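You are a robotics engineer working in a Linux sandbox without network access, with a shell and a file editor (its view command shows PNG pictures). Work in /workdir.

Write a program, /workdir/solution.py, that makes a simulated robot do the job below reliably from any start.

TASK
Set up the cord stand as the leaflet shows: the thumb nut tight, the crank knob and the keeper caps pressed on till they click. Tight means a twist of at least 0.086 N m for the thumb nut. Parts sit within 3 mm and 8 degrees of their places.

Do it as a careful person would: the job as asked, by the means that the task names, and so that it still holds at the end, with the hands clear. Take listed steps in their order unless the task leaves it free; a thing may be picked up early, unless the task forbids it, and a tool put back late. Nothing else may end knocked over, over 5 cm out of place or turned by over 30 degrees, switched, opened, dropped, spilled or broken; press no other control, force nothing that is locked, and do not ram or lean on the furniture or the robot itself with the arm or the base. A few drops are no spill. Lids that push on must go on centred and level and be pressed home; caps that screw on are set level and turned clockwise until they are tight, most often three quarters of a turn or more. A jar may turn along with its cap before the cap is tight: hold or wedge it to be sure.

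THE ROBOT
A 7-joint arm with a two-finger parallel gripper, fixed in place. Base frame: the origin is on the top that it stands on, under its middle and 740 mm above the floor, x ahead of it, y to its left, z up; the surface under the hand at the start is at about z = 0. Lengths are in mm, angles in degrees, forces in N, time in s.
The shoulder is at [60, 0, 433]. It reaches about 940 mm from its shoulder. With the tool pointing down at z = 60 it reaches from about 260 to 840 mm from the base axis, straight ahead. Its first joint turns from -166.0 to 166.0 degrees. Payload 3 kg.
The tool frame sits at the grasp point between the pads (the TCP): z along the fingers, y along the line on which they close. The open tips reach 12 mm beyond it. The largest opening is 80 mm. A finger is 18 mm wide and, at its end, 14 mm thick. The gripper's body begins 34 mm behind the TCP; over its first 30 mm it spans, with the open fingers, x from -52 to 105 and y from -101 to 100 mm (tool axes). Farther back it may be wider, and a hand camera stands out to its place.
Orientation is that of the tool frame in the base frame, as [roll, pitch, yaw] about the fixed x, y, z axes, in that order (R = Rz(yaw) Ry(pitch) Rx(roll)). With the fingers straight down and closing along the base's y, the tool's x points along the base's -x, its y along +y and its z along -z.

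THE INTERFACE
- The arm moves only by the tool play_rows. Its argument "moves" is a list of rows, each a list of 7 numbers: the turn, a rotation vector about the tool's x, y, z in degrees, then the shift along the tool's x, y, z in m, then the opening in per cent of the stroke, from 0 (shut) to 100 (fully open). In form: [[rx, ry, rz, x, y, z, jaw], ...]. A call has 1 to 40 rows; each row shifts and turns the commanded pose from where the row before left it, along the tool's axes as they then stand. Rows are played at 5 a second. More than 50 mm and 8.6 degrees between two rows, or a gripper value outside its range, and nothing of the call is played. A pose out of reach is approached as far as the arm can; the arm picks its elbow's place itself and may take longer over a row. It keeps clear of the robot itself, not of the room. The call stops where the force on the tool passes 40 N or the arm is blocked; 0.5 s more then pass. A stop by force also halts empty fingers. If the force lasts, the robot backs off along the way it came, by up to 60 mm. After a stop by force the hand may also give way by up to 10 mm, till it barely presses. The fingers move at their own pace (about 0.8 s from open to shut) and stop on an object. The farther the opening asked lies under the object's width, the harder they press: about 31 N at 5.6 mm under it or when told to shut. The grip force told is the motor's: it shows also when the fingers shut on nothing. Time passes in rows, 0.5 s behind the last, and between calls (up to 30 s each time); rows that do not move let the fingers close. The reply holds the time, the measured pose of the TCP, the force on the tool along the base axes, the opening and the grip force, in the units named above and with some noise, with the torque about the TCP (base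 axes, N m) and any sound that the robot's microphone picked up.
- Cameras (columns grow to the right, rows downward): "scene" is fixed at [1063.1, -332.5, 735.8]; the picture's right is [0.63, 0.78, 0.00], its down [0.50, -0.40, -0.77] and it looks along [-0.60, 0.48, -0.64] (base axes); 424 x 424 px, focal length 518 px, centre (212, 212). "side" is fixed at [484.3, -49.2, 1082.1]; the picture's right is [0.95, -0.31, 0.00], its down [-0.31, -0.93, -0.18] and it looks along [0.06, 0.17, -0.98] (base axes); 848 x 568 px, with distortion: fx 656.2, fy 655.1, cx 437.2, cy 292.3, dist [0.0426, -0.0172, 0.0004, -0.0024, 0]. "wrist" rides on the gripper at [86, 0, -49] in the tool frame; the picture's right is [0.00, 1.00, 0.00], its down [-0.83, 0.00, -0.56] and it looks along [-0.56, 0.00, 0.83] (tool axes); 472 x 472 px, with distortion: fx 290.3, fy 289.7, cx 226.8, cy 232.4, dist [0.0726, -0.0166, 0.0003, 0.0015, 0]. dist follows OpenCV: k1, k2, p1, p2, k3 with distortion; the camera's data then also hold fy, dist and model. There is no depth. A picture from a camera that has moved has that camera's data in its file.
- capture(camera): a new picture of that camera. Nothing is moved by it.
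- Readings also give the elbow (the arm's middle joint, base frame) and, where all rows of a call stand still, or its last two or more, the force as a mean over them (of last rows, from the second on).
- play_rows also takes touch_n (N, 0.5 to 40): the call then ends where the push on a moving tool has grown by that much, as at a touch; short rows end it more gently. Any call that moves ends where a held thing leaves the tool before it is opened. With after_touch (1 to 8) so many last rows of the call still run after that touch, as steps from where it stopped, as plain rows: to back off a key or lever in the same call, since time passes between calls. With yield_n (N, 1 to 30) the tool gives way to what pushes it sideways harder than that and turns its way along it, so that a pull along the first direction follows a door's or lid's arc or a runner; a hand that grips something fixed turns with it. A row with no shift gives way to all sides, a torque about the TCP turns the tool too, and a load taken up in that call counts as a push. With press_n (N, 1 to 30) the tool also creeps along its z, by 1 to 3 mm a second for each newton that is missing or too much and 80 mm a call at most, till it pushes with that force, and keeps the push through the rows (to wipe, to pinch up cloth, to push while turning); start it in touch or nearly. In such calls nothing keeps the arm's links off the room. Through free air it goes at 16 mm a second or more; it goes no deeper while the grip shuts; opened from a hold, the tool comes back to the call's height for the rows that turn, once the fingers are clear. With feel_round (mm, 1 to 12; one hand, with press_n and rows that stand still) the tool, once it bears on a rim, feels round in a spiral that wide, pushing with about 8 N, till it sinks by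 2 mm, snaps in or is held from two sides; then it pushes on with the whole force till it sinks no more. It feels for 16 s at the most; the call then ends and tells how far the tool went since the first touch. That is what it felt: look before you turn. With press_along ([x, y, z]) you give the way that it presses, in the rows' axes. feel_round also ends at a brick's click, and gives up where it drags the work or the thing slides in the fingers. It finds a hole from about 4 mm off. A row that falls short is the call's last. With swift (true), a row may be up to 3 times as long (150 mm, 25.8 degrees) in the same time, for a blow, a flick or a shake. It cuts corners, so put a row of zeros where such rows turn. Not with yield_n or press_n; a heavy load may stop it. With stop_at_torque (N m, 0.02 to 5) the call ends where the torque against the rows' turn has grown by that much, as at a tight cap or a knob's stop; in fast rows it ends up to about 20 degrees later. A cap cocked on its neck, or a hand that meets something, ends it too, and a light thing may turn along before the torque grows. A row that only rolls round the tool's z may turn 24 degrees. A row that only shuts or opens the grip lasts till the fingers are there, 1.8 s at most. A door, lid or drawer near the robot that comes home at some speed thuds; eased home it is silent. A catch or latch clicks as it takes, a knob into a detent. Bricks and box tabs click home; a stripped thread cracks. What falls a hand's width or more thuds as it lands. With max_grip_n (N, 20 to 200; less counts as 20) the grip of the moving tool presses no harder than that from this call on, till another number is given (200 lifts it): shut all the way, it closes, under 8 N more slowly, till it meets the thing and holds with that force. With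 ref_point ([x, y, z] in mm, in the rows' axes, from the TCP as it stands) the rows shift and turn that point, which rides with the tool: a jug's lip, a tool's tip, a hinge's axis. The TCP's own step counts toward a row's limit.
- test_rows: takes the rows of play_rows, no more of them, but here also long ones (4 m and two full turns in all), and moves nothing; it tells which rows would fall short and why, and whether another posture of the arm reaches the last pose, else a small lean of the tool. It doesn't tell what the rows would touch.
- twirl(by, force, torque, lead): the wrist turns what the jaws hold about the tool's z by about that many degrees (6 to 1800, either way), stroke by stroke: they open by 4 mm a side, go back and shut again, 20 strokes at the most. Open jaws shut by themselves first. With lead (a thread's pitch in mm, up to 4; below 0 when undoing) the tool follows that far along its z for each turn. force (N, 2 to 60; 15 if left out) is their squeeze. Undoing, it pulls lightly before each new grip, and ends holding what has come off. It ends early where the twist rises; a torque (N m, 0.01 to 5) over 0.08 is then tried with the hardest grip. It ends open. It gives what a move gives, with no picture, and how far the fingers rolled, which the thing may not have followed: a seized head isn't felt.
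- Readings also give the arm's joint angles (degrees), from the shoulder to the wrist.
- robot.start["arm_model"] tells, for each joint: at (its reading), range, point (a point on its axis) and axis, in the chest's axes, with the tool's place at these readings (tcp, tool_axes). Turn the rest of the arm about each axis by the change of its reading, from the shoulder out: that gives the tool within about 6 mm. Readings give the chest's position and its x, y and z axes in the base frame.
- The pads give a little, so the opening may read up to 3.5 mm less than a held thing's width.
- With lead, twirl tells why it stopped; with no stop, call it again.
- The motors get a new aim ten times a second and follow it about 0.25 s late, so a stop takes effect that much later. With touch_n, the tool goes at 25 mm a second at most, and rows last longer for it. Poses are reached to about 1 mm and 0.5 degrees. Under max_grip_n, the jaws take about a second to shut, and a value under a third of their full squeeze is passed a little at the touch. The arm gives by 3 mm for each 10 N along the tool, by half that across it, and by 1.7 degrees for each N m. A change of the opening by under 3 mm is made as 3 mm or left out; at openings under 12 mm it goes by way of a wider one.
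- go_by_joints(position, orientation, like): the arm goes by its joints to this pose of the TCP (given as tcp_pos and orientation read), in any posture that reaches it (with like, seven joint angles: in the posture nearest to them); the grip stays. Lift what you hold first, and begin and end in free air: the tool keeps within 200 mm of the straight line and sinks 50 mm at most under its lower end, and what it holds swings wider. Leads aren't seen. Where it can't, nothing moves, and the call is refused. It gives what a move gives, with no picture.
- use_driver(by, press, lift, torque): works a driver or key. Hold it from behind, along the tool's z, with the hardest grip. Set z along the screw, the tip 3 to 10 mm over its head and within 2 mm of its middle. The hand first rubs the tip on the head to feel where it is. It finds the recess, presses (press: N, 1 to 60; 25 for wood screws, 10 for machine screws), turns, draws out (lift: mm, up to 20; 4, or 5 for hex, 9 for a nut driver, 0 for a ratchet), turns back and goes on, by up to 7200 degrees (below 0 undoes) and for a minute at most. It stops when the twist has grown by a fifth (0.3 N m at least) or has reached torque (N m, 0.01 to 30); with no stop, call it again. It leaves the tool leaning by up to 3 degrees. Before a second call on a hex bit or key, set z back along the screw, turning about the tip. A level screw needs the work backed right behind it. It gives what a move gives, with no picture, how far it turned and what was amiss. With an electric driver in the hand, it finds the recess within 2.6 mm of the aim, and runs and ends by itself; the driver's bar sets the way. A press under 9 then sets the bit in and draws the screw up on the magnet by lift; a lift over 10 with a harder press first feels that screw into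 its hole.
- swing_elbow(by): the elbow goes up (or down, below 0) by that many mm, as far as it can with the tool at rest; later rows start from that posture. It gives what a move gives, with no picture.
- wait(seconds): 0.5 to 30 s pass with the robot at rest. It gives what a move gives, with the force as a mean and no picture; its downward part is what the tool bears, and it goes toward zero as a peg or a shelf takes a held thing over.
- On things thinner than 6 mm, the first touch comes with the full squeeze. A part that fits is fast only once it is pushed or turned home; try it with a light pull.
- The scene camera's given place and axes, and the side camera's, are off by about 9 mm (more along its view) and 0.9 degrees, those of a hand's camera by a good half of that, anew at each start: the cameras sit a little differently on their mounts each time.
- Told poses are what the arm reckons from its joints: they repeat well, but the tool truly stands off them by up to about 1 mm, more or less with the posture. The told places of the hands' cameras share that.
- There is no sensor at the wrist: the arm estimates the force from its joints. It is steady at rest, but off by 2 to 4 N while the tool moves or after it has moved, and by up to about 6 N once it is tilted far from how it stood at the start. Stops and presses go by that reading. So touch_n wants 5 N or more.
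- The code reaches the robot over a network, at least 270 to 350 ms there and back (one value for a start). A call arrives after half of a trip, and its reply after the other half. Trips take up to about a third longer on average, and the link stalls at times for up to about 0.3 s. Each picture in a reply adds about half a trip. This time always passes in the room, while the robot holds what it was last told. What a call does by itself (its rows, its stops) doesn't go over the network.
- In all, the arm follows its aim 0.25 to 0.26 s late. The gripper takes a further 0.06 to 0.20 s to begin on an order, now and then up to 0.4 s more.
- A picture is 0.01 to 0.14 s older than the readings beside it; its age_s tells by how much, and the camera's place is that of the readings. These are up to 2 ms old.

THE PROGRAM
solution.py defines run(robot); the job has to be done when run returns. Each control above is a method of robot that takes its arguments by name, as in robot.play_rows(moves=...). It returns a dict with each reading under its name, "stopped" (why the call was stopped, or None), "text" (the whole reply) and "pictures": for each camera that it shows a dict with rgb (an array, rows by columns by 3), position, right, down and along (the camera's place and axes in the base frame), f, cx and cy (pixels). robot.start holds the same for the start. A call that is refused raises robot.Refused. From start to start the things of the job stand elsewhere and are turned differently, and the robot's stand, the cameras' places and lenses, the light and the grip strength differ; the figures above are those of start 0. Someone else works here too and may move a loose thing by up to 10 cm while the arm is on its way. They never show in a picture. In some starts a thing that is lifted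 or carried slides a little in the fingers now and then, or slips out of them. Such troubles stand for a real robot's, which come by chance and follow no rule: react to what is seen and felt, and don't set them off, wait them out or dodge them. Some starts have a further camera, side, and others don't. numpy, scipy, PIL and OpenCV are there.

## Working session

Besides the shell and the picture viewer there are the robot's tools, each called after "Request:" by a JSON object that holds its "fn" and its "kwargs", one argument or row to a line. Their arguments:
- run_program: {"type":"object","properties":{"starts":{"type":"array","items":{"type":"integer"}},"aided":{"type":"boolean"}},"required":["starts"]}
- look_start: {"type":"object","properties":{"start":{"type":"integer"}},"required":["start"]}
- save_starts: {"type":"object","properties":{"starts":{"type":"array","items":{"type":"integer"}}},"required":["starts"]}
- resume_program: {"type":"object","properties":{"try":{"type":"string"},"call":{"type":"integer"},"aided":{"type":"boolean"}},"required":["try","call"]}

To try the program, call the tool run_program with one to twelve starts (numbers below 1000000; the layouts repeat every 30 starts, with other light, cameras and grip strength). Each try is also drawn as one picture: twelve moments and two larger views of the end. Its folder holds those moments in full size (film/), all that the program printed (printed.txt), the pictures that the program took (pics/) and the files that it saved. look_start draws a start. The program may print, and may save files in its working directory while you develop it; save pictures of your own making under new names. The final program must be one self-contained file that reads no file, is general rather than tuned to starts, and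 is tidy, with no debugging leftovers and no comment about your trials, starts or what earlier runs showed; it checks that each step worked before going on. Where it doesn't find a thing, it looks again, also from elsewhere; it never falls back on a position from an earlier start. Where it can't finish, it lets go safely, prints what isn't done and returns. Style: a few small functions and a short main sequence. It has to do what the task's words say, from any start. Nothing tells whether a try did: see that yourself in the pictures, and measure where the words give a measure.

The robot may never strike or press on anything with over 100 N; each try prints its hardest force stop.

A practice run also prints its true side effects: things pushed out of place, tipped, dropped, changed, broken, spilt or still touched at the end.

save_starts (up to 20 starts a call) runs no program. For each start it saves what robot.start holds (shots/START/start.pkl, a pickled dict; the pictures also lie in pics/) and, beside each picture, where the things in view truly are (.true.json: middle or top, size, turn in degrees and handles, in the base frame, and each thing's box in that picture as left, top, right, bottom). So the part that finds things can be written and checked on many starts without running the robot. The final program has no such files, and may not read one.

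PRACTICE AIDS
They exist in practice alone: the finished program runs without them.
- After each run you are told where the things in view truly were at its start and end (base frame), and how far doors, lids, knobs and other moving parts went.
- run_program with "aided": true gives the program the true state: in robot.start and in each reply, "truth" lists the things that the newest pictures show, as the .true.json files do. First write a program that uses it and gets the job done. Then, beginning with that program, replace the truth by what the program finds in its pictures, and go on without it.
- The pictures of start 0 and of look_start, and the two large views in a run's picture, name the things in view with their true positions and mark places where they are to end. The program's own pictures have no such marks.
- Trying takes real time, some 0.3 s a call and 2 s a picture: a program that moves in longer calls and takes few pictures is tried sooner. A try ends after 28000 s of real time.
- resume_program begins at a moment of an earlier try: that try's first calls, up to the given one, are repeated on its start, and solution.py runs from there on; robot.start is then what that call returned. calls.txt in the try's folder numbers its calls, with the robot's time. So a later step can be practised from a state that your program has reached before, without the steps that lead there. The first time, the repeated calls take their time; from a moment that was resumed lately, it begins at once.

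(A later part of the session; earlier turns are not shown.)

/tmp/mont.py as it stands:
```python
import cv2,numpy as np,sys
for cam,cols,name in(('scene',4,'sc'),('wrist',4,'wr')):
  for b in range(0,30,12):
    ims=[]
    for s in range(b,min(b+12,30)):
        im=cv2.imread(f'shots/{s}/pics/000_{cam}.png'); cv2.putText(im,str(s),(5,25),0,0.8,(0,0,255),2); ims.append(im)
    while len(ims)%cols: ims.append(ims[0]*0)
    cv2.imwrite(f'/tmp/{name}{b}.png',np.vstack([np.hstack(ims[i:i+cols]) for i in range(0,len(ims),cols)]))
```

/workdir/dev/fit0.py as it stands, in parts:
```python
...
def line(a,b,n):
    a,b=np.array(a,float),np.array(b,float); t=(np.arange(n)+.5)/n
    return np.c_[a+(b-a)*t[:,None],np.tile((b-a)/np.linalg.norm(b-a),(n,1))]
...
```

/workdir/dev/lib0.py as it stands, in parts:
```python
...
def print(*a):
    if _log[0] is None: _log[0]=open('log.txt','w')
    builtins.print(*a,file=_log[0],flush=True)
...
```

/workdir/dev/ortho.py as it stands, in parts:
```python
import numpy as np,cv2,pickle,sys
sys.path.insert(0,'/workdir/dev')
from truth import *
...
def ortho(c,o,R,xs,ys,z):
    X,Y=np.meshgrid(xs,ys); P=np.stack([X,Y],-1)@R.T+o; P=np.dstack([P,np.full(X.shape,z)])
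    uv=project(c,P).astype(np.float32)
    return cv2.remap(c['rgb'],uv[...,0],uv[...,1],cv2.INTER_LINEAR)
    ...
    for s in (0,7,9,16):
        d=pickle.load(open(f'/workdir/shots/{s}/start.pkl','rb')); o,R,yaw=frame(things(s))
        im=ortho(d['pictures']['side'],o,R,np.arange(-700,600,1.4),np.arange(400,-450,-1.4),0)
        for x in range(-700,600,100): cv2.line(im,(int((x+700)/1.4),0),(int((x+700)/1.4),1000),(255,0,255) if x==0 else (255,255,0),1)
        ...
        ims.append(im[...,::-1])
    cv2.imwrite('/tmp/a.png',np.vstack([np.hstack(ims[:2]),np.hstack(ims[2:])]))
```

```bash
cd /workdir; D=$(ls -d runs/* | tail -1); cut -c1-500 $D/log.txt | sed "s/'stops so far[^']*',\? *//"
```

```text
start 261.0 [492.6, -285.0, 90.9] [-179.1, 0.4, 134.7] F [0.2, -0.3, -1.6] gap 37.6 0.0 ['fingers rolled: 12.0', 'strokes: 2', 'stopped: the twist at the wrist rose to the torque asked for']
twirl 0.12 273.0 [492.5, -284.8, 90.8] [-179.4, 0.4, 132.5] F [1.7, -1.7, -2.9] gap 37.6 0.0 ['fingers rolled: 2.0', 'strokes: 2', 'stopped: the twist at the wrist rose to the torque asked for']
     thumb nut [493.0, -285.0, 83.0] -152.0 0 [77.0, 90.0]
twirl 0.12 285.8 [492.4, -284.8, 90.5] [-179.6, 0.4, 131.7] F [0.3, -1.0, -1.4] gap 37.6 0.1 ['fingers rolled: 0.0', 'strokes: 2', 'stopped: the twist at the wrist rose to the torque asked for']
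     thumb nut [493.0, -285.0, 83.0] -153.0 0 [77.0, 90.0]
twirl 0.16 298.7 [492.5, -284.6, 90.3] [-179.8, 0.4, 124.4] F [-0.5, -0.4, -1.9] gap 37.6 0.1 ['fingers rolled: 2.0', 'strokes: 2', 'stopped: the twist at the wrist rose to the torque asked for']
     thumb nut [493.0, -285.0, 83.0] -161.0 0 [77.0, 90.0]
twirl 0.2 311.9 [492.7, -284.9, 90.1] [-180.0, 0.4, 120.6] F [-1.8, -0.5, -2.7] gap 37.6 0.0 ['fingers rolled: 2.0', 'strokes: 2', 'stopped: the twist at the wrist rose to the torque asked for']
     thumb nut [493.0, -285.0, 83.0] -163.0 0 [77.0, 90.0]
twirl 0.25 326.8 [492.9, -284.9, 90.2] [180.0, 0.4, 85.3] F [-2.1, -1.2, -0.9] gap 36.8 0.1 ['fingers rolled: 36.0', 'strokes: 2', 'stopped: the twist at the wrist rose to the torque asked for']
     thumb nut [493.0, -285.0, 83.0] -165.0 0 [77.0, 90.0]
twirl 0.3 342.6 [493.0, -285.1, 90.4] [180.0, 0.4, 55.8] F [0.3, 1.1, -2.7] gap 37.7 0.0 ['fingers rolled: 90.0', 'strokes: 2']
     thumb nut [493.0, -285.0, 83.0] -166.0 0 [77.0, 90.0]
twirl 0.4 357.4 [492.5, -285.4, 91.0] [180.0, 0.2, 25.5] F [-1.3, 0.8, -1.8] gap 37.7 0.1 ['fingers rolled: 90.0', 'strokes: 2']
     thumb nut [493.0, -285.0, 83.0] -166.0 0 [77.0, 90.0]
twirl 0.5 379.2 [492.8, -285.2, 91.1] [-179.7, -0.3, 55.9] F [0.8, -1.4, -2.3] gap 37.6 0.0 ['fingers rolled: 90.0', 'strokes: 2']
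     thumb nut [493.0, -285.0, 83.0] -167.0 0 [77.0, 90.0]
twirl 0.7 394.4 [492.9, -285.0, 90.9] [-179.8, -0.3, 26.1] F [0.0, -0.6, -1.0] gap 37.7 0.0 ['fingers rolled: 90.0', 'strokes: 2']
     thumb nut [493.0, -285.0, 83.0] -168.0 0 [77.0, 90.0]
twirl 1.0 416.4 [493.0, -284.8, 90.7] [180.0, -0.6, 56.2] F [-0.9, 0.6, -3.0] gap 37.6 0.0 ['fingers rolled: 90.0', 'strokes: 2']
     thumb nut [493.0, -285.0, 83.0] -168.0 0 [77.0, 90.0]
lean 55 429.4 [561.3, 19.8, 16.8] [179.9, -54.9, -179.9] F [1.0, 0.5, -1.6] gap 23.6 0.1 ['stopped in row 21: TOUCH']
[4.0, 69.5, -3.0, 73.8, 4.0, 91.7, -0.6]
lean 60 436.2 [560.4, 19.9, 22.6] [-179.5, -59.8, 179.6] F [3.0, 2.0, -2.8] gap 23.6 0.1 ['stopped in row 19: TOUCH']
[3.6, 73.3, -2.7, 67.0, 3.6, 99.6, 0.0]
lean 65 442.9 [561.5, 19.6, 28.1] [180.0, -64.8, -179.9] F [2.4, 0.4, -0.9] gap 23.6 0.1 ['stopped in row 18: TOUCH']
[3.0, 78.5, -2.3, 57.6, 3.4, 108.8, 0.1]
lean 70 449.3 [560.1, 20.0, 34.1] [179.5, -70.4, -179.5] F [1.9, 0.4, -4.4] gap 23.6 0.0 ['stopped in row 17: TOUCH']
[2.5, 85.5, -1.9, 45.4, 3.3, 119.5, 0.5]
lean 75 455.1 [558.1, 20.2, 47.8] [179.8, -75.0, -179.8] F [2.6, 1.7, -2.9] gap 23.6 0.0 ['out of reach, approached as far as the arm can: row 12 (row 12: the arm is stretched; short by 5.0 mm and 0.0 degrees)', ]
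[1.7, 93.6, -0.5, 30.2, 2.4, 131.3, 1.4]
lean 80 459.3 [557.7, 19.7, 83.4] [-179.2, -78.8, 179.2] F [2.3, -1.4, -2.6] gap 23.6 0.0 ['out of reach, approached as far as the arm can: row 3 (row 3: the arm is stretched; short by 5.0 mm and 0.0 degrees)', ]
[0.8, 93.0, 2.0, 27.5, 0.4, 138.2, 2.6]
lean -20 468.9 [720.3, 39.6, 14.8] [179.8, 19.8, 179.7] F [-0.2, 1.8, 0.3] gap 23.6 0.0 ['stopped in row 16: TOUCH']
[4.8, 59.7, -1.7, 102.8, -3.2, -2.2, 7.6]
lean -25 475.2 [720.4, 40.0, 15.4] [-179.9, 25.1, -179.8] F [-1.7, 0.8, -1.1] gap 23.6 0.2 ['stopped in row 16: TOUCH']
[6.3, 60.8, -3.2, 104.4, -2.8, -10.1, 8.0]
lean -30 481.5 [720.8, 40.4, 15.5] [180.0, 29.9, 179.8] F [-0.5, -1.0, -0.7] gap 23.6 0.0 ['stopped in row 16: TOUCH']
[7.7, 62.3, -4.4, 105.2, -1.6, -17.1, 8.6]
lean -35 487.9 [719.2, 39.5, 15.5] [179.9, 35.2, -179.9] F [-2.0, -1.4, -2.2] gap 23.6 0.0 ['stopped in row 16: TOUCH']
[8.3, 64.1, -5.1, 105.8, -0.9, -24.8, 8.3]
lean -40 493.7 [719.9, 40.3, 23.0] [-179.8, 39.4, -179.8] F [-0.7, 0.0, -3.0] gap 23.6 0.0 ['stopped in row 14: TOUCH']
[9.5, 64.9, -5.9, 106.5, 0.7, -30.3, 8.1]
```

```bash
cd /workdir; cat > /tmp/o.py <<'E'
import sys; sys.path.insert(0,'/workdir/dev')
from ortho import *
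ims=[]
for s,cam in ((0,'scene'),(4,'scene'),(8,'scene'),(9,'scene'),(10,'scene'),(16,'scene'),(7,'side'),(23,'scene')):
    d=pickle.load(open(f'/workdir/shots/{s}/start.pkl','rb'))
    im=ortho(d['pictures'][cam],np.zeros(2),np.eye(2),np.arange(-350,350,1.6),np.arange(350,-350,-1.6),100)
    for x in range(-300,400,100): cv2.line(im,(int((x+350)/1.6),0),(int((x+350)/1.6),1000),(255,0,255) if x==0 else (255,255,0),1); cv2.line(im,(0,int((350-x)/1.6)),(1000,int((350-x)/1.6)),(255,0,255) if x==0 else (255,255,0),1)
    im=(255*(im/255)**0.7).astype(np.uint8); cv2.putText(im,str(s),(5,25),0,0.8,(255,0,0),2)
    ims.append(im[...,::-1])
cv2.imwrite('/tmp/a.png',np.vstack([np.hstack(ims[:4]),np.hstack(ims[4:])]))
E
python3 /tmp/o.py
```

```text
(no output)
```

View /tmp/a.png

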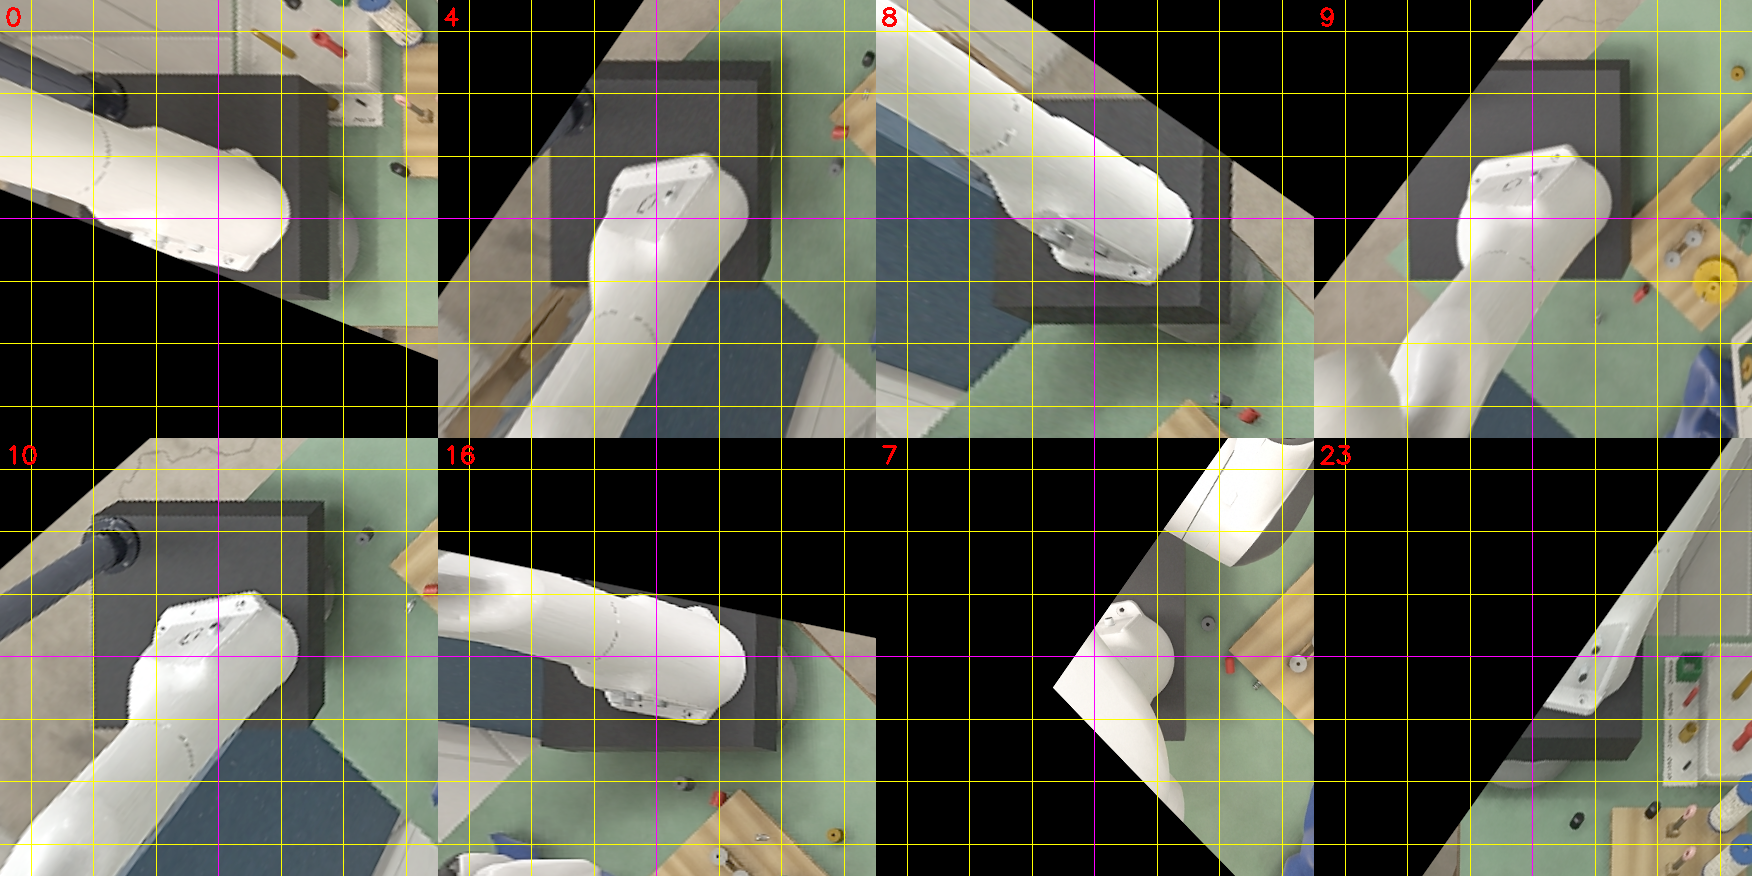

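```bash
cd /workdir; ls; ls dev runs; cat dev/lib0.py; cat dev/truth.py; cat dev/fit0.py
```

```text
dev
pics
runs
shots
solution.py
start0
dev:
__pycache__
fit0.py
lib0.py
m1.py
m2.py
m3.py
mont.py
ortho.py
truth.py

runs:
003_start2
004_start0
005_start0
006_start0
007_start0
008_start25
009_start25
import numpy as np, os, pickle
from scipy.spatial.transform import Rotation as Rot
def Rof(r): return Rot.from_euler('xyz', r['orientation'], degrees=True).as_matrix()
def unit(v): v=np.asarray(v,float); return v/np.linalg.norm(v)
def down(yaw):
    return Rot.from_euler('z',yaw,degrees=True).as_matrix()@np.diag([-1.,1,-1])
class Arm:
    def __init__(s,robot):
        s.robot=robot; s.take(robot.start); s.jaw=100
    def take(s,r):
        s.r=r; s.p=np.array(r['tcp_pos'],float); s.R=Rof(r); return r
    def rows(s,p,R,step=45,turn=8,jaw=None,p0=None,R0=None):
        p0=s.p if p0 is None else p0; R0=s.R if R0 is None else R0
        rv=Rot.from_matrix(R0.T@R).as_rotvec()
        n=int(max(1,np.ceil(np.linalg.norm(p-p0)/step),np.ceil(np.degrees(np.linalg.norm(rv))/turn)))
        out=[]
        for i in range(n):
            Ri=R0@Rot.from_rotvec(rv*i/n).as_matrix()
            out.append([*np.degrees(rv/n),*(Ri.T@(p-p0)/n/1000),s.jaw if jaw is None else jaw])
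        return [[float(x) for x in r] for r in out]
    def go(s,p,R=None,step=45,turn=8,jaw=None,**kw):
        if jaw is not None: s.jaw=jaw
        R=s.R if R is None else R
        rows=s.rows(np.array(p,float),R,step,turn)
        for i in range(0,len(rows),40): r=s.take(s.robot.play_rows(moves=rows[i:i+40],**kw))
        return r
CP=np.array([86,0,-49.]); CR=np.array([[0,1,0],[-.8277,0,-.5612],[-.5612,0,.8277]]).T
def cam_pose(eye,at,right):
    al=unit(np.array(at,float)-eye); ri=unit(right-al*np.dot(right,al)); dn=np.cross(al,ri)
    R=np.array([ri,dn,al]).T@CR.T
    return eye-R@CP,R
np.set_printoptions(precision=2,suppress=True,linewidth=200)
class Arm2(Arm):
    """tracks the commanded pose"""
    def __init__(s,robot):
        s.robot=robot; r=robot.start; s.r=r; s.p=np.array(r['tcp_pos'],float); s.R=Rof(r); s.jaw=r['finger_gap']/0.8
        s.jaw=min(s.jaw,100)
    def sync(s,r):
        s.r=r; s.p=np.array(r['tcp_pos'],float); s.R=Rof(r); return r
    def go(s,p,R=None,step=45,turn=8,jaw=None,**kw):
        if jaw is not None: s.jaw=jaw/0.8
        R=s.R if R is None else R; p=np.array(p,float)
        rows=s.rows(p,R,step,turn)
        for i in range(0,len(rows),40):
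            r=s.robot.play_rows(moves=rows[i:i+40],**kw); s.r=r
            if r['stopped'] or 'out of reach' in r['text'] or 'press_n' in kw: return s.sync(r)
        s.p=p+0.25*(np.array(r['tcp_pos'])-p); s.R=R
        return r
    def grip(s,jaw,**kw):
        s.jaw=jaw/0.8; s.r=s.robot.play_rows(moves=[[0,0,0,0,0,0,s.jaw]],**kw); return s.r
    def show(s,t):
        r=s.r; ex=[l for l in r['text'].split('\n') if l.split(':')[0] not in('time','tcp_pos','orientation','force','ft_torque','finger_gap','gripper_force','joint angles','elbow','chest position','chest axes',"joints allow a turn about the tool's z of")]
        print(t,r['time'],r['tcp_pos'],r['orientation'],'F',r['force'],'gap',r['finger_gap'],r['gripper_force'],[e[:150] for e in ex])
    def truth(s,name):
        for t in s.robot.capture(camera='scene')['truth']+s.robot.capture(camera='wrist')['truth']*0:
            if name in t['name']: print('    ',t['name'],t['centre'],t['yaw'],t['tilt'],t['foot_top_z'])
import builtins
_log=[None]
def print(*a):
    if _log[0] is None: _log[0]=open('log.txt','w')
    builtins.print(*a,file=_log[0],flush=True)
def _show(s,t):
    r=s.r; ex=[l for l in r['text'].split('\n') if l.split(':')[0] not in('time','tcp_pos','orientation','force','ft_torque','finger_gap','gripper_force','joint angles','elbow','chest position','chest axes',"joints allow a turn about the tool's z of",'mean force')]
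    print(t,r['time'],r['tcp_pos'],r['orientation'],'F',r['force'],'gap',r['finger_gap'],r['gripper_force'],[e.replace('the force on the tool changed by as much as was asked; the commanded pose now lies on the row\'s line, as far along as the tool got','TOUCH')[:400] for e in ex])
Arm2.show=_show
def _truth(s,name,near=True):
    T=[t for t in s.robot.capture(camera='scene')['truth'] if name in t['name']]
    T.sort(key=lambda t:np.linalg.norm(np.array(t['centre'])-s.p))
    for t in T[:1]: print('    ',t['name'],t['centre'],t['yaw'],t['tilt'],t['foot_top_z'])
Arm2.truth=_truth
import json,pickle,numpy as np
def things(s):
    T={}
    for c in ['scene','wrist','side']:
        try:
            for t in json.load(open(f'/workdir/shots/{s}/pics/000_{c}.true.json'))['things']:
                T[(t['name'],tuple(t['centre']))]=t
        except FileNotFoundError: pass
    return list(T.values())
def frame(T):
    d=[t for t in T if t['name']=='tension disc']
    e=[t for t in T if t['name']=='guide eye']
    yaw=d[0]['yaw']; a=np.radians(yaw); R=np.array([[np.cos(a),-np.sin(a)],[np.sin(a),np.cos(a)]])
    dm=np.mean([t['centre'][:2] for t in d],0)
    o=dm-R@np.array([205.5,-20])
    return o,R,yaw
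if __name__=='__main__':
  for s in range(30):
    T=things(s); o,R,yaw=frame(T)
    rb=R.T@(-o)
    print(f'== {s} o={o.round()} yaw={yaw} robot_in_stand={rb.round()}')
    out=[]
    for t in sorted(T,key=lambda t:t['name']):
        p=R.T@(np.array(t['centre'][:2])-o)
        if t['name'] in('tension disc','guide eye','cord stand base') and s>2: continue
        out.append(f"{t['name'].split()[-1]}({p[0]:.0f},{p[1]:.0f},{t['centre'][2]:.0f}|y{(t.get('yaw',0)-yaw+180)%360-180:.0f} t{t.get('tilt')} r{np.hypot(*t['centre'][:2]):.0f})")
    print('  ',' '.join(out))
import numpy as np,cv2,pickle,sys
from scipy.spatial.transform import Rotation as Rot
from scipy.optimize import least_squares
from scipy.ndimage import map_coordinates
np.set_printoptions(precision=2,suppress=True,linewidth=200)
class View:
    def __init__(s,c):
        s.c=c; s.R=np.array([c['right'],c['down'],c['along']]).T; s.p=np.array(c['position'])
        s.img=cv2.GaussianBlur(np.log(c['rgb'].astype(np.float32)+12),(0,0),0.8)
    def pose(s,fix): return s.R@Rot.from_rotvec(fix[3:]/100).as_matrix(), s.p+s.R@fix[:3]
    def proj(s,P,fix):
        R,p=s.pose(fix); d=(P-p)@R; c=s.c; z=np.maximum(d[...,2],1); x=d[...,0]/z; y=d[...,1]/z
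        k1,k2,p1,p2,k3=c['dist']; r2=np.minimum(x*x+y*y,2.5); g=1+k1*r2+k2*r2*r2
        x,y=x*g+2*p1*x*y+p2*(r2+2*x*x), y*g+p1*(r2+2*y*y)+2*p2*x*y
        return np.stack([c['f']*x+c['cx'],c['fy']*y+c['cy']],-1)
    def ray(s,uv,fix):
        c=s.c; K=np.array([[c['f'],0,c['cx']],[0,c['fy'],c['cy']],[0,0,1]])
        xy=cv2.undistortPoints(np.array(uv,float).reshape(-1,1,2),K,np.array(c['dist'])).reshape(-1,2)
        R,p=s.pose(fix); d=np.c_[xy,np.ones(len(xy))]@R.T
        return p,d/np.linalg.norm(d,axis=1)[:,None]
def line(a,b,n):
    a,b=np.array(a,float),np.array(b,float); t=(np.arange(n)+.5)/n
    return np.c_[a+(b-a)*t[:,None],np.tile((b-a)/np.linalg.norm(b-a),(n,1))]
def rect(x,y,hx,hy,z,n):
    c=[(x-hx,y-hy,z),(x+hx,y-hy,z),(x+hx,y+hy,z),(x-hx,y+hy,z)]
    return [line(c[i],c[(i+1)%4],n) for i in range(4)]
def circ(x,y,r,z,n=24):
    a=np.arange(n)*2*np.pi/n
    return np.c_[x+r*np.cos(a),y+r*np.sin(a),np.full(n,z),-np.sin(a),np.cos(a),0*a]
def sides(x,y,r,z0,z1,eye,n=8):
    d=np.array([eye[0]-x,eye[1]-y]); D=np.linalg.norm(d); a=np.arctan2(d[1],d[0]); b=np.arccos(min(r/D,1))
    return [line((x+r*np.cos(a+s*b),y+r*np.sin(a+s*b),z0),(x+r*np.cos(a+s*b),y+r*np.sin(a+s*b),z1),n) for s in(1,-1)]
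def snap(v,E,fix,reach,thr=0.05):
    uv=v.proj(E[:,:3],fix); t=v.proj(E[:,:3]+.1*E[:,3:],fix)-uv; t/=np.linalg.norm(t,axis=1)[:,None]+1e-9; n=np.c_[-t[:,1],t[:,0]]
    s=np.arange(-reach-1,reach+1.01,.5)
    prof=0
    for k in(-1.5,0,1.5):
        q=(uv[:,None]+n[:,None]*s[:,None]+k*t[:,None]).astype(np.float32)
        prof=prof+cv2.remap(v.img,q[...,0],q[...,1],cv2.INTER_LINEAR,borderMode=cv2.BORDER_REPLICATE)/3
    g=np.linalg.norm(prof[:,2:]-prof[:,:-2],axis=2); s=s[1:-1]
    i=np.argmax(g[:,1:-1],1)+1; k=np.arange(len(i)); a,b,c=g[k,i-1],g[k,i],g[k,i+1]
    off=s[i]+.25*(a-c)/np.minimum(a-2*b+c,-1e-6)
    ok=(b>=a)&(b>=c)&(b>thr)&(uv.min(1)>5)&(uv.max(1)<466)&~((uv[:,1]>312)&((uv[:,0]<108)|(uv[:,0]>350)))
    return uv+n*off[:,None],n,ok
```

```bash
cd /workdir; cat dev/ortho.py; cat dev/m3.py; cat dev/mont.py; cat solution.py; python3 -c "
import json;print(json.dumps(json.load(open('shots/0/pics/000_scene.true.json')))[:3000])"; ls shots/0/pics
```

```text
import numpy as np,cv2,pickle,sys
sys.path.insert(0,'/workdir/dev')
from truth import *
def project(c,P):
    d=np.asarray(P,float)-c['position']; z=d@c['along']; x=d@c['right']/z; y=d@c['down']/z
    if 'dist' in c:
        k1,k2,p1,p2,k3=c['dist']; r2=x*x+y*y; g=1+k1*r2+k2*r2*r2
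        x,y=x*g+2*p1*x*y+p2*(r2+2*x*x), y*g+p1*(r2+2*y*y)+2*p2*x*y
    return np.stack([c['f']*x+c['cx'],c.get('fy',c['f'])*y+c['cy']],-1)
def ortho(c,o,R,xs,ys,z):
    X,Y=np.meshgrid(xs,ys); P=np.stack([X,Y],-1)@R.T+o; P=np.dstack([P,np.full(X.shape,z)])
    uv=project(c,P).astype(np.float32)
    return cv2.remap(c['rgb'],uv[...,0],uv[...,1],cv2.INTER_LINEAR)
if __name__=='__main__':
    ims=[]
    for s in (0,7,9,16):
        d=pickle.load(open(f'/workdir/shots/{s}/start.pkl','rb')); o,R,yaw=frame(things(s))
        im=ortho(d['pictures']['side'],o,R,np.arange(-700,600,1.4),np.arange(400,-450,-1.4),0)
        for x in range(-700,600,100): cv2.line(im,(int((x+700)/1.4),0),(int((x+700)/1.4),1000),(255,0,255) if x==0 else (255,255,0),1)
        for y in range(-400,400,100): cv2.line(im,(0,int((400-y)/1.4)),(1000,int((400-y)/1.4)),(255,0,255) if y==0 else (255,255,0),1)
        ims.append(im[...,::-1])
    cv2.imwrite('/tmp/a.png',np.vstack([np.hstack(ims[:2]),np.hstack(ims[2:])]))
from fit0 import *
log=pickle.load(open('/workdir/runs/005_start0/log.pkl','rb'))
V=[View(c) for r,c in log[:14]]; fix=np.load('/tmp/fix.npy')
O=np.array([505,235,0,0,0,0.])
def far(lines,eye,ref):
    return [l for l,k in zip(lines,ref) if np.dot(np.array([k[0,4],-k[0,3]]),eye[:2]-k[0,:2])<-10]
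g=dict(px=131.8,py=74.8,pz=22.3,dx=0,dy=0,sx=2,sy=0,sz=93,sr=3,sh=55,sR=8,wx=80,wy=20,wz=84,wr=4,wh=53,wR=10,rx=80,ry=-34,rz=66,rr=3,rh=50,rR=7,ax=-98,ay=38,az=91.5,ar=4,ox=-40,oy=30,oz=37,ow=10,oi=4.5,oh=35)
def farhalf(x,y,r,z,eye,lim=0):
    a=np.arctan2(y-eye[1],x-eye[0])+np.linspace(-1.3,1.3,10)+lim
    return np.c_[x+r*np.cos(a),y+r*np.sin(a),np.full(10,z),-np.sin(a),np.cos(a),0*a]
def model(g,eye):
    E=far(rect(0,0,g['px'],g['py'],g['pz'],30),eye,rect(0,0,132,75,0,2))+far(rect(0,0,305,120,9,40),eye,rect(0,0,305,120,0,2))
    for k in 'swr':
        x,y,z,r,h,R=[g[k+c] for c in 'xyzrhR']
        E+=sides(x,y,r,z-12,z-2,eye)+[circ(x,y,r-1,z,12),farhalf(x,y,R,h,eye,np.pi)]
    for s in(1,-1):
        x,y,z,r=g['ax'],s*g['ay'],g['az'],g['ar']
        E+=sides(x,y,r,z-22,z-2,eye)+[circ(x,y,r-1,z,12)]
        E+=rect(g['ox'],s*g['oy'],g['ow'],g['ow'],g['oz'],5)+rect(g['ox'],s*g['oy'],g['oi'],g['oi'],g['oh'],3)
    return np.vstack(E)+O+[g['dx'],g['dy'],0,0,0,0]
keys=list(g)
for reach in(4,3,2,2,1.5,1.5):
    S=[snap(v,model(g,v.p-O[:3]),fix,reach) for v in V]
    def res(x):
        gg=dict(zip(keys,x[6:]))
        return np.concatenate([((v.proj(model(gg,v.p-O[:3])[:,:3],x[:6])-q)*n).sum(1)[ok] for v,(q,n,ok) in zip(V,S)])
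    r=least_squares(res,np.r_[fix,[g[k] for k in keys]],loss='cauchy',f_scale=reach/4,max_nfev=8)
    fix=r.x[:6]; g=dict(zip(keys,r.x[6:]))
print(fix,np.median(abs(r.fun)),len(r.fun),{k:round(float(v),2) for k,v in g.items()})
np.save('/tmp/fix.npy',fix)
ims=[]
for v in [V[3],V[4],V[6],V[7]]:
    im=cv2.resize(v.c['rgb'][...,::-1],None,fx=2.4,fy=2.4,interpolation=cv2.INTER_CUBIC)
    for u in v.proj(model(g,v.p-O[:3])[:,:3],fix): cv2.circle(im,tuple(((u+.5)*2.4-.5).round().astype(int)),1,(0,0,255),-1)
    ims.append(im[72:760,96:900])
cv2.imwrite('/tmp/a.png',np.vstack([np.hstack(ims[:2]),np.hstack(ims[2:])]))
import cv2,numpy as np,sys
def mont(files,out,cols=3,scale=1.0,crop=None):
    ims=[]
    for f in files:
        im=cv2.imread(f)
        if crop: im=im[crop[1]:crop[3],crop[0]:crop[2]]
        if scale!=1: im=cv2.resize(im,None,fx=scale,fy=scale,interpolation=cv2.INTER_CUBIC if scale>1 else cv2.INTER_AREA)
        im=im.copy(); cv2.putText(im,f.split('/')[-1][:-4],(3,14),0,0.45,(0,0,255),1); ims.append(im)
    h=max(i.shape[0] for i in ims); w=max(i.shape[1] for i in ims)
    ims=[np.pad(i,((0,h-i.shape[0]),(0,w-i.shape[1]),(0,0))) for i in ims]
    while len(ims)%cols: ims.append(ims[0]*0)
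    cv2.imwrite(out,np.vstack([np.hstack(ims[i:i+cols]) for i in range(0,len(ims),cols)]))
if __name__=='__main__':
    import argparse
    p=argparse.ArgumentParser(); p.add_argument('f',nargs='+'); p.add_argument('-o',default='/tmp/a.png'); p.add_argument('-c',type=int,default=3); p.add_argument('-s',type=float,default=1); p.add_argument('-x',default=None)
    a=p.parse_args(); mont(a.f,a.o,a.c,a.s,[int(v) for v in a.x.split(',')] if a.x else None)
import sys,os
sys.path.insert(0,'/workdir/dev')
from lib0 import *
from lib0 import print
def W(x,y,z): return np.array([495-x,-285-y,z*1.])
def run(robot):
    a=Arm2(robot)
    a.show('start')
    for t in (0.12,0.12,0.16,0.2,0.25,0.3,0.4,0.5,0.7,1.0):
        r=robot.twirl(by=90,force=15,torque=t,lead=1.0); a.sync(r); a.jaw=r['finger_gap']/.8; a.show(f'twirl {t}'); a.truth('nut')
    a.go(a.p+[0,0,80]); a.go([560,20,150],down(0))
    for lean in (55,60,65,70,75,80):
        R=down(0)@Rot.from_euler('y',lean,degrees=True).as_matrix()
        a.go([560,20,90],R,jaw=24)
        r=a.go([560,20,5],R,step=4,touch_n=6); a.show(f'lean {lean}'); print(r['joint angles'])
        a.go([560,20,90],R)
    a.go([700,20,150],down(0))
    for lean in (-20,-25,-30,-35,-40):
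        R=down(0)@Rot.from_euler('y',lean,degrees=True).as_matrix()
        a.go([720,40,70],R,jaw=24)
        r=a.go([720,40,5],R,step=4,touch_n=6); a.show(f'lean {lean}'); print(r['joint angles'])
        a.go([720,40,70],R)
{"time_s": 0.0, "things": [{"name": "cord spool", "centre": [211.0, 374.0, 33.0], "size": [51.0, 51.0, 55.0], "yaw": -57.0, "tilt": 14, "foot_top_z": [-2.0, 68.0], "box": [207, 127, 232, 156]}, {"name": "guide eye", "centre": [245.0, 220.0, 33.0], "size": [8.0, 18.0, 47.0], "yaw": 90.0, "tilt": 0, "foot_top_z": [9.0, 56.0], "box": [174, 161, 181, 177]}, {"name": "tension disc", "centre": [683.0, 215.0, 19.0], "size": [30.0, 30.0, 6.0], "yaw": 0.0, "tilt": 0, "foot_top_z": [16.0, 22.0], "box": [306, 278, 323, 292]}, {"name": "cord spool", "centre": [411.0, 372.0, 33.0], "size": [51.0, 51.0, 55.0], "yaw": 13.0, "tilt": 15, "foot_top_z": [-1.0, 67.0], "box": [260, 163, 289, 195]}, {"name": "guide eye", "centre": [315.0, 220.0, 33.0], "size": [8.0, 18.0, 47.0], "yaw": 90.0, "tilt": 0, "foot_top_z": [9.0, 56.0], "box": [192, 175, 199, 191]}, {"name": "tension disc", "centre": [738.0, 215.0, 19.0], "size": [30.0, 30.0, 6.0], "yaw": 0.0, "tilt": 0, "foot_top_z": [16.0, 22.0], "box": [329, 296, 346, 310]}, {"name": "tension spring", "centre": [813.0, 108.0, 5.0], "size": [12.0, 12.0, 16.0], "yaw": -159.0, "tilt": 90, "foot_top_z": [-2.0, 13.0], "box": [323, 363, 333, 375]}, {"name": "measuring wheel", "centre": [700.0, 338.0, 21.0], "size": [80.0, 80.0, 24.0], "yaw": 167.0, "tilt": 0, "foot_top_z": [9.0, 33.0], "box": [343, 245, 386, 279]}, {"name": "pinch roller", "centre": [776.0, 62.0, 7.0], "size": [24.0, 24.0, 14.0], "yaw": -99.0, "tilt": 0, "foot_top_z": [0.0, 14.0], "box": [284, 359, 299, 377]}, {"name": "thumb nut", "centre": [493.0, 63.0, 7.0], "size":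 [25.0, 25.0, 13.0], "yaw": 144.0, "tilt": 0, "foot_top_z": [0.0, 13.0], "box": [181, 262, 194, 274]}, {"name": "crank knob", "centre": [792.0, 183.0, 17.0], "size": [16.0, 16.0, 26.0], "yaw": 135.0, "tilt": 90, "foot_top_z": [7.0, 27.0], "box": [341, 327, 358, 338]}, {"name": "keeper cap", "centre": [203.0, 121.0, 17.0], "size": [20.0, 20.0, 16.0], "yaw": 10.0, "tilt": 0, "foot_top_z": [9.0, 25.0], "box": [128, 178, 137, 188]}, {"name": "keeper cap", "centre": [290.0, 57.0, 8.0], "size": [20.0, 20.0, 16.0], "yaw": -156.0, "tilt": 0, "foot_top_z": [0.0, 16.0], "box": [124, 211, 134, 222]}, {"name": "keeper cap", "centre": [574.0, 51.0, 8.0], "size": [20.0, 20.0, 16.0], "yaw": 3.0, "tilt": 0, "foot_top_z": [0.0, 16.0], "box": [203, 290, 214, 303]}, {"name": "cord stand leaflet", "centre": [482.0, 513.0, 133.0], "size": [420.0, 193.0, 265.0], "yaw": 2.0, "tilt": 0, "foot_top_z": [0.0, 265.0], "box": [247, 40, 424, 246]}, {"name": "cord stand base", "centre": [505.0, 235.0, 51.0], "size": [264.0, 150.0, 84.0], "yaw": 0.0, "tilt": 0, "foot_top_z": [9.0, 93.0], "box": [191, 172, 330, 286]}]}
000_scene.json
000_scene.png
000_scene.true.json
000_side.json
000_side.png
000_side.true.json
000_wrist.json
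000_wrist.png
000_wrist.true.json
```

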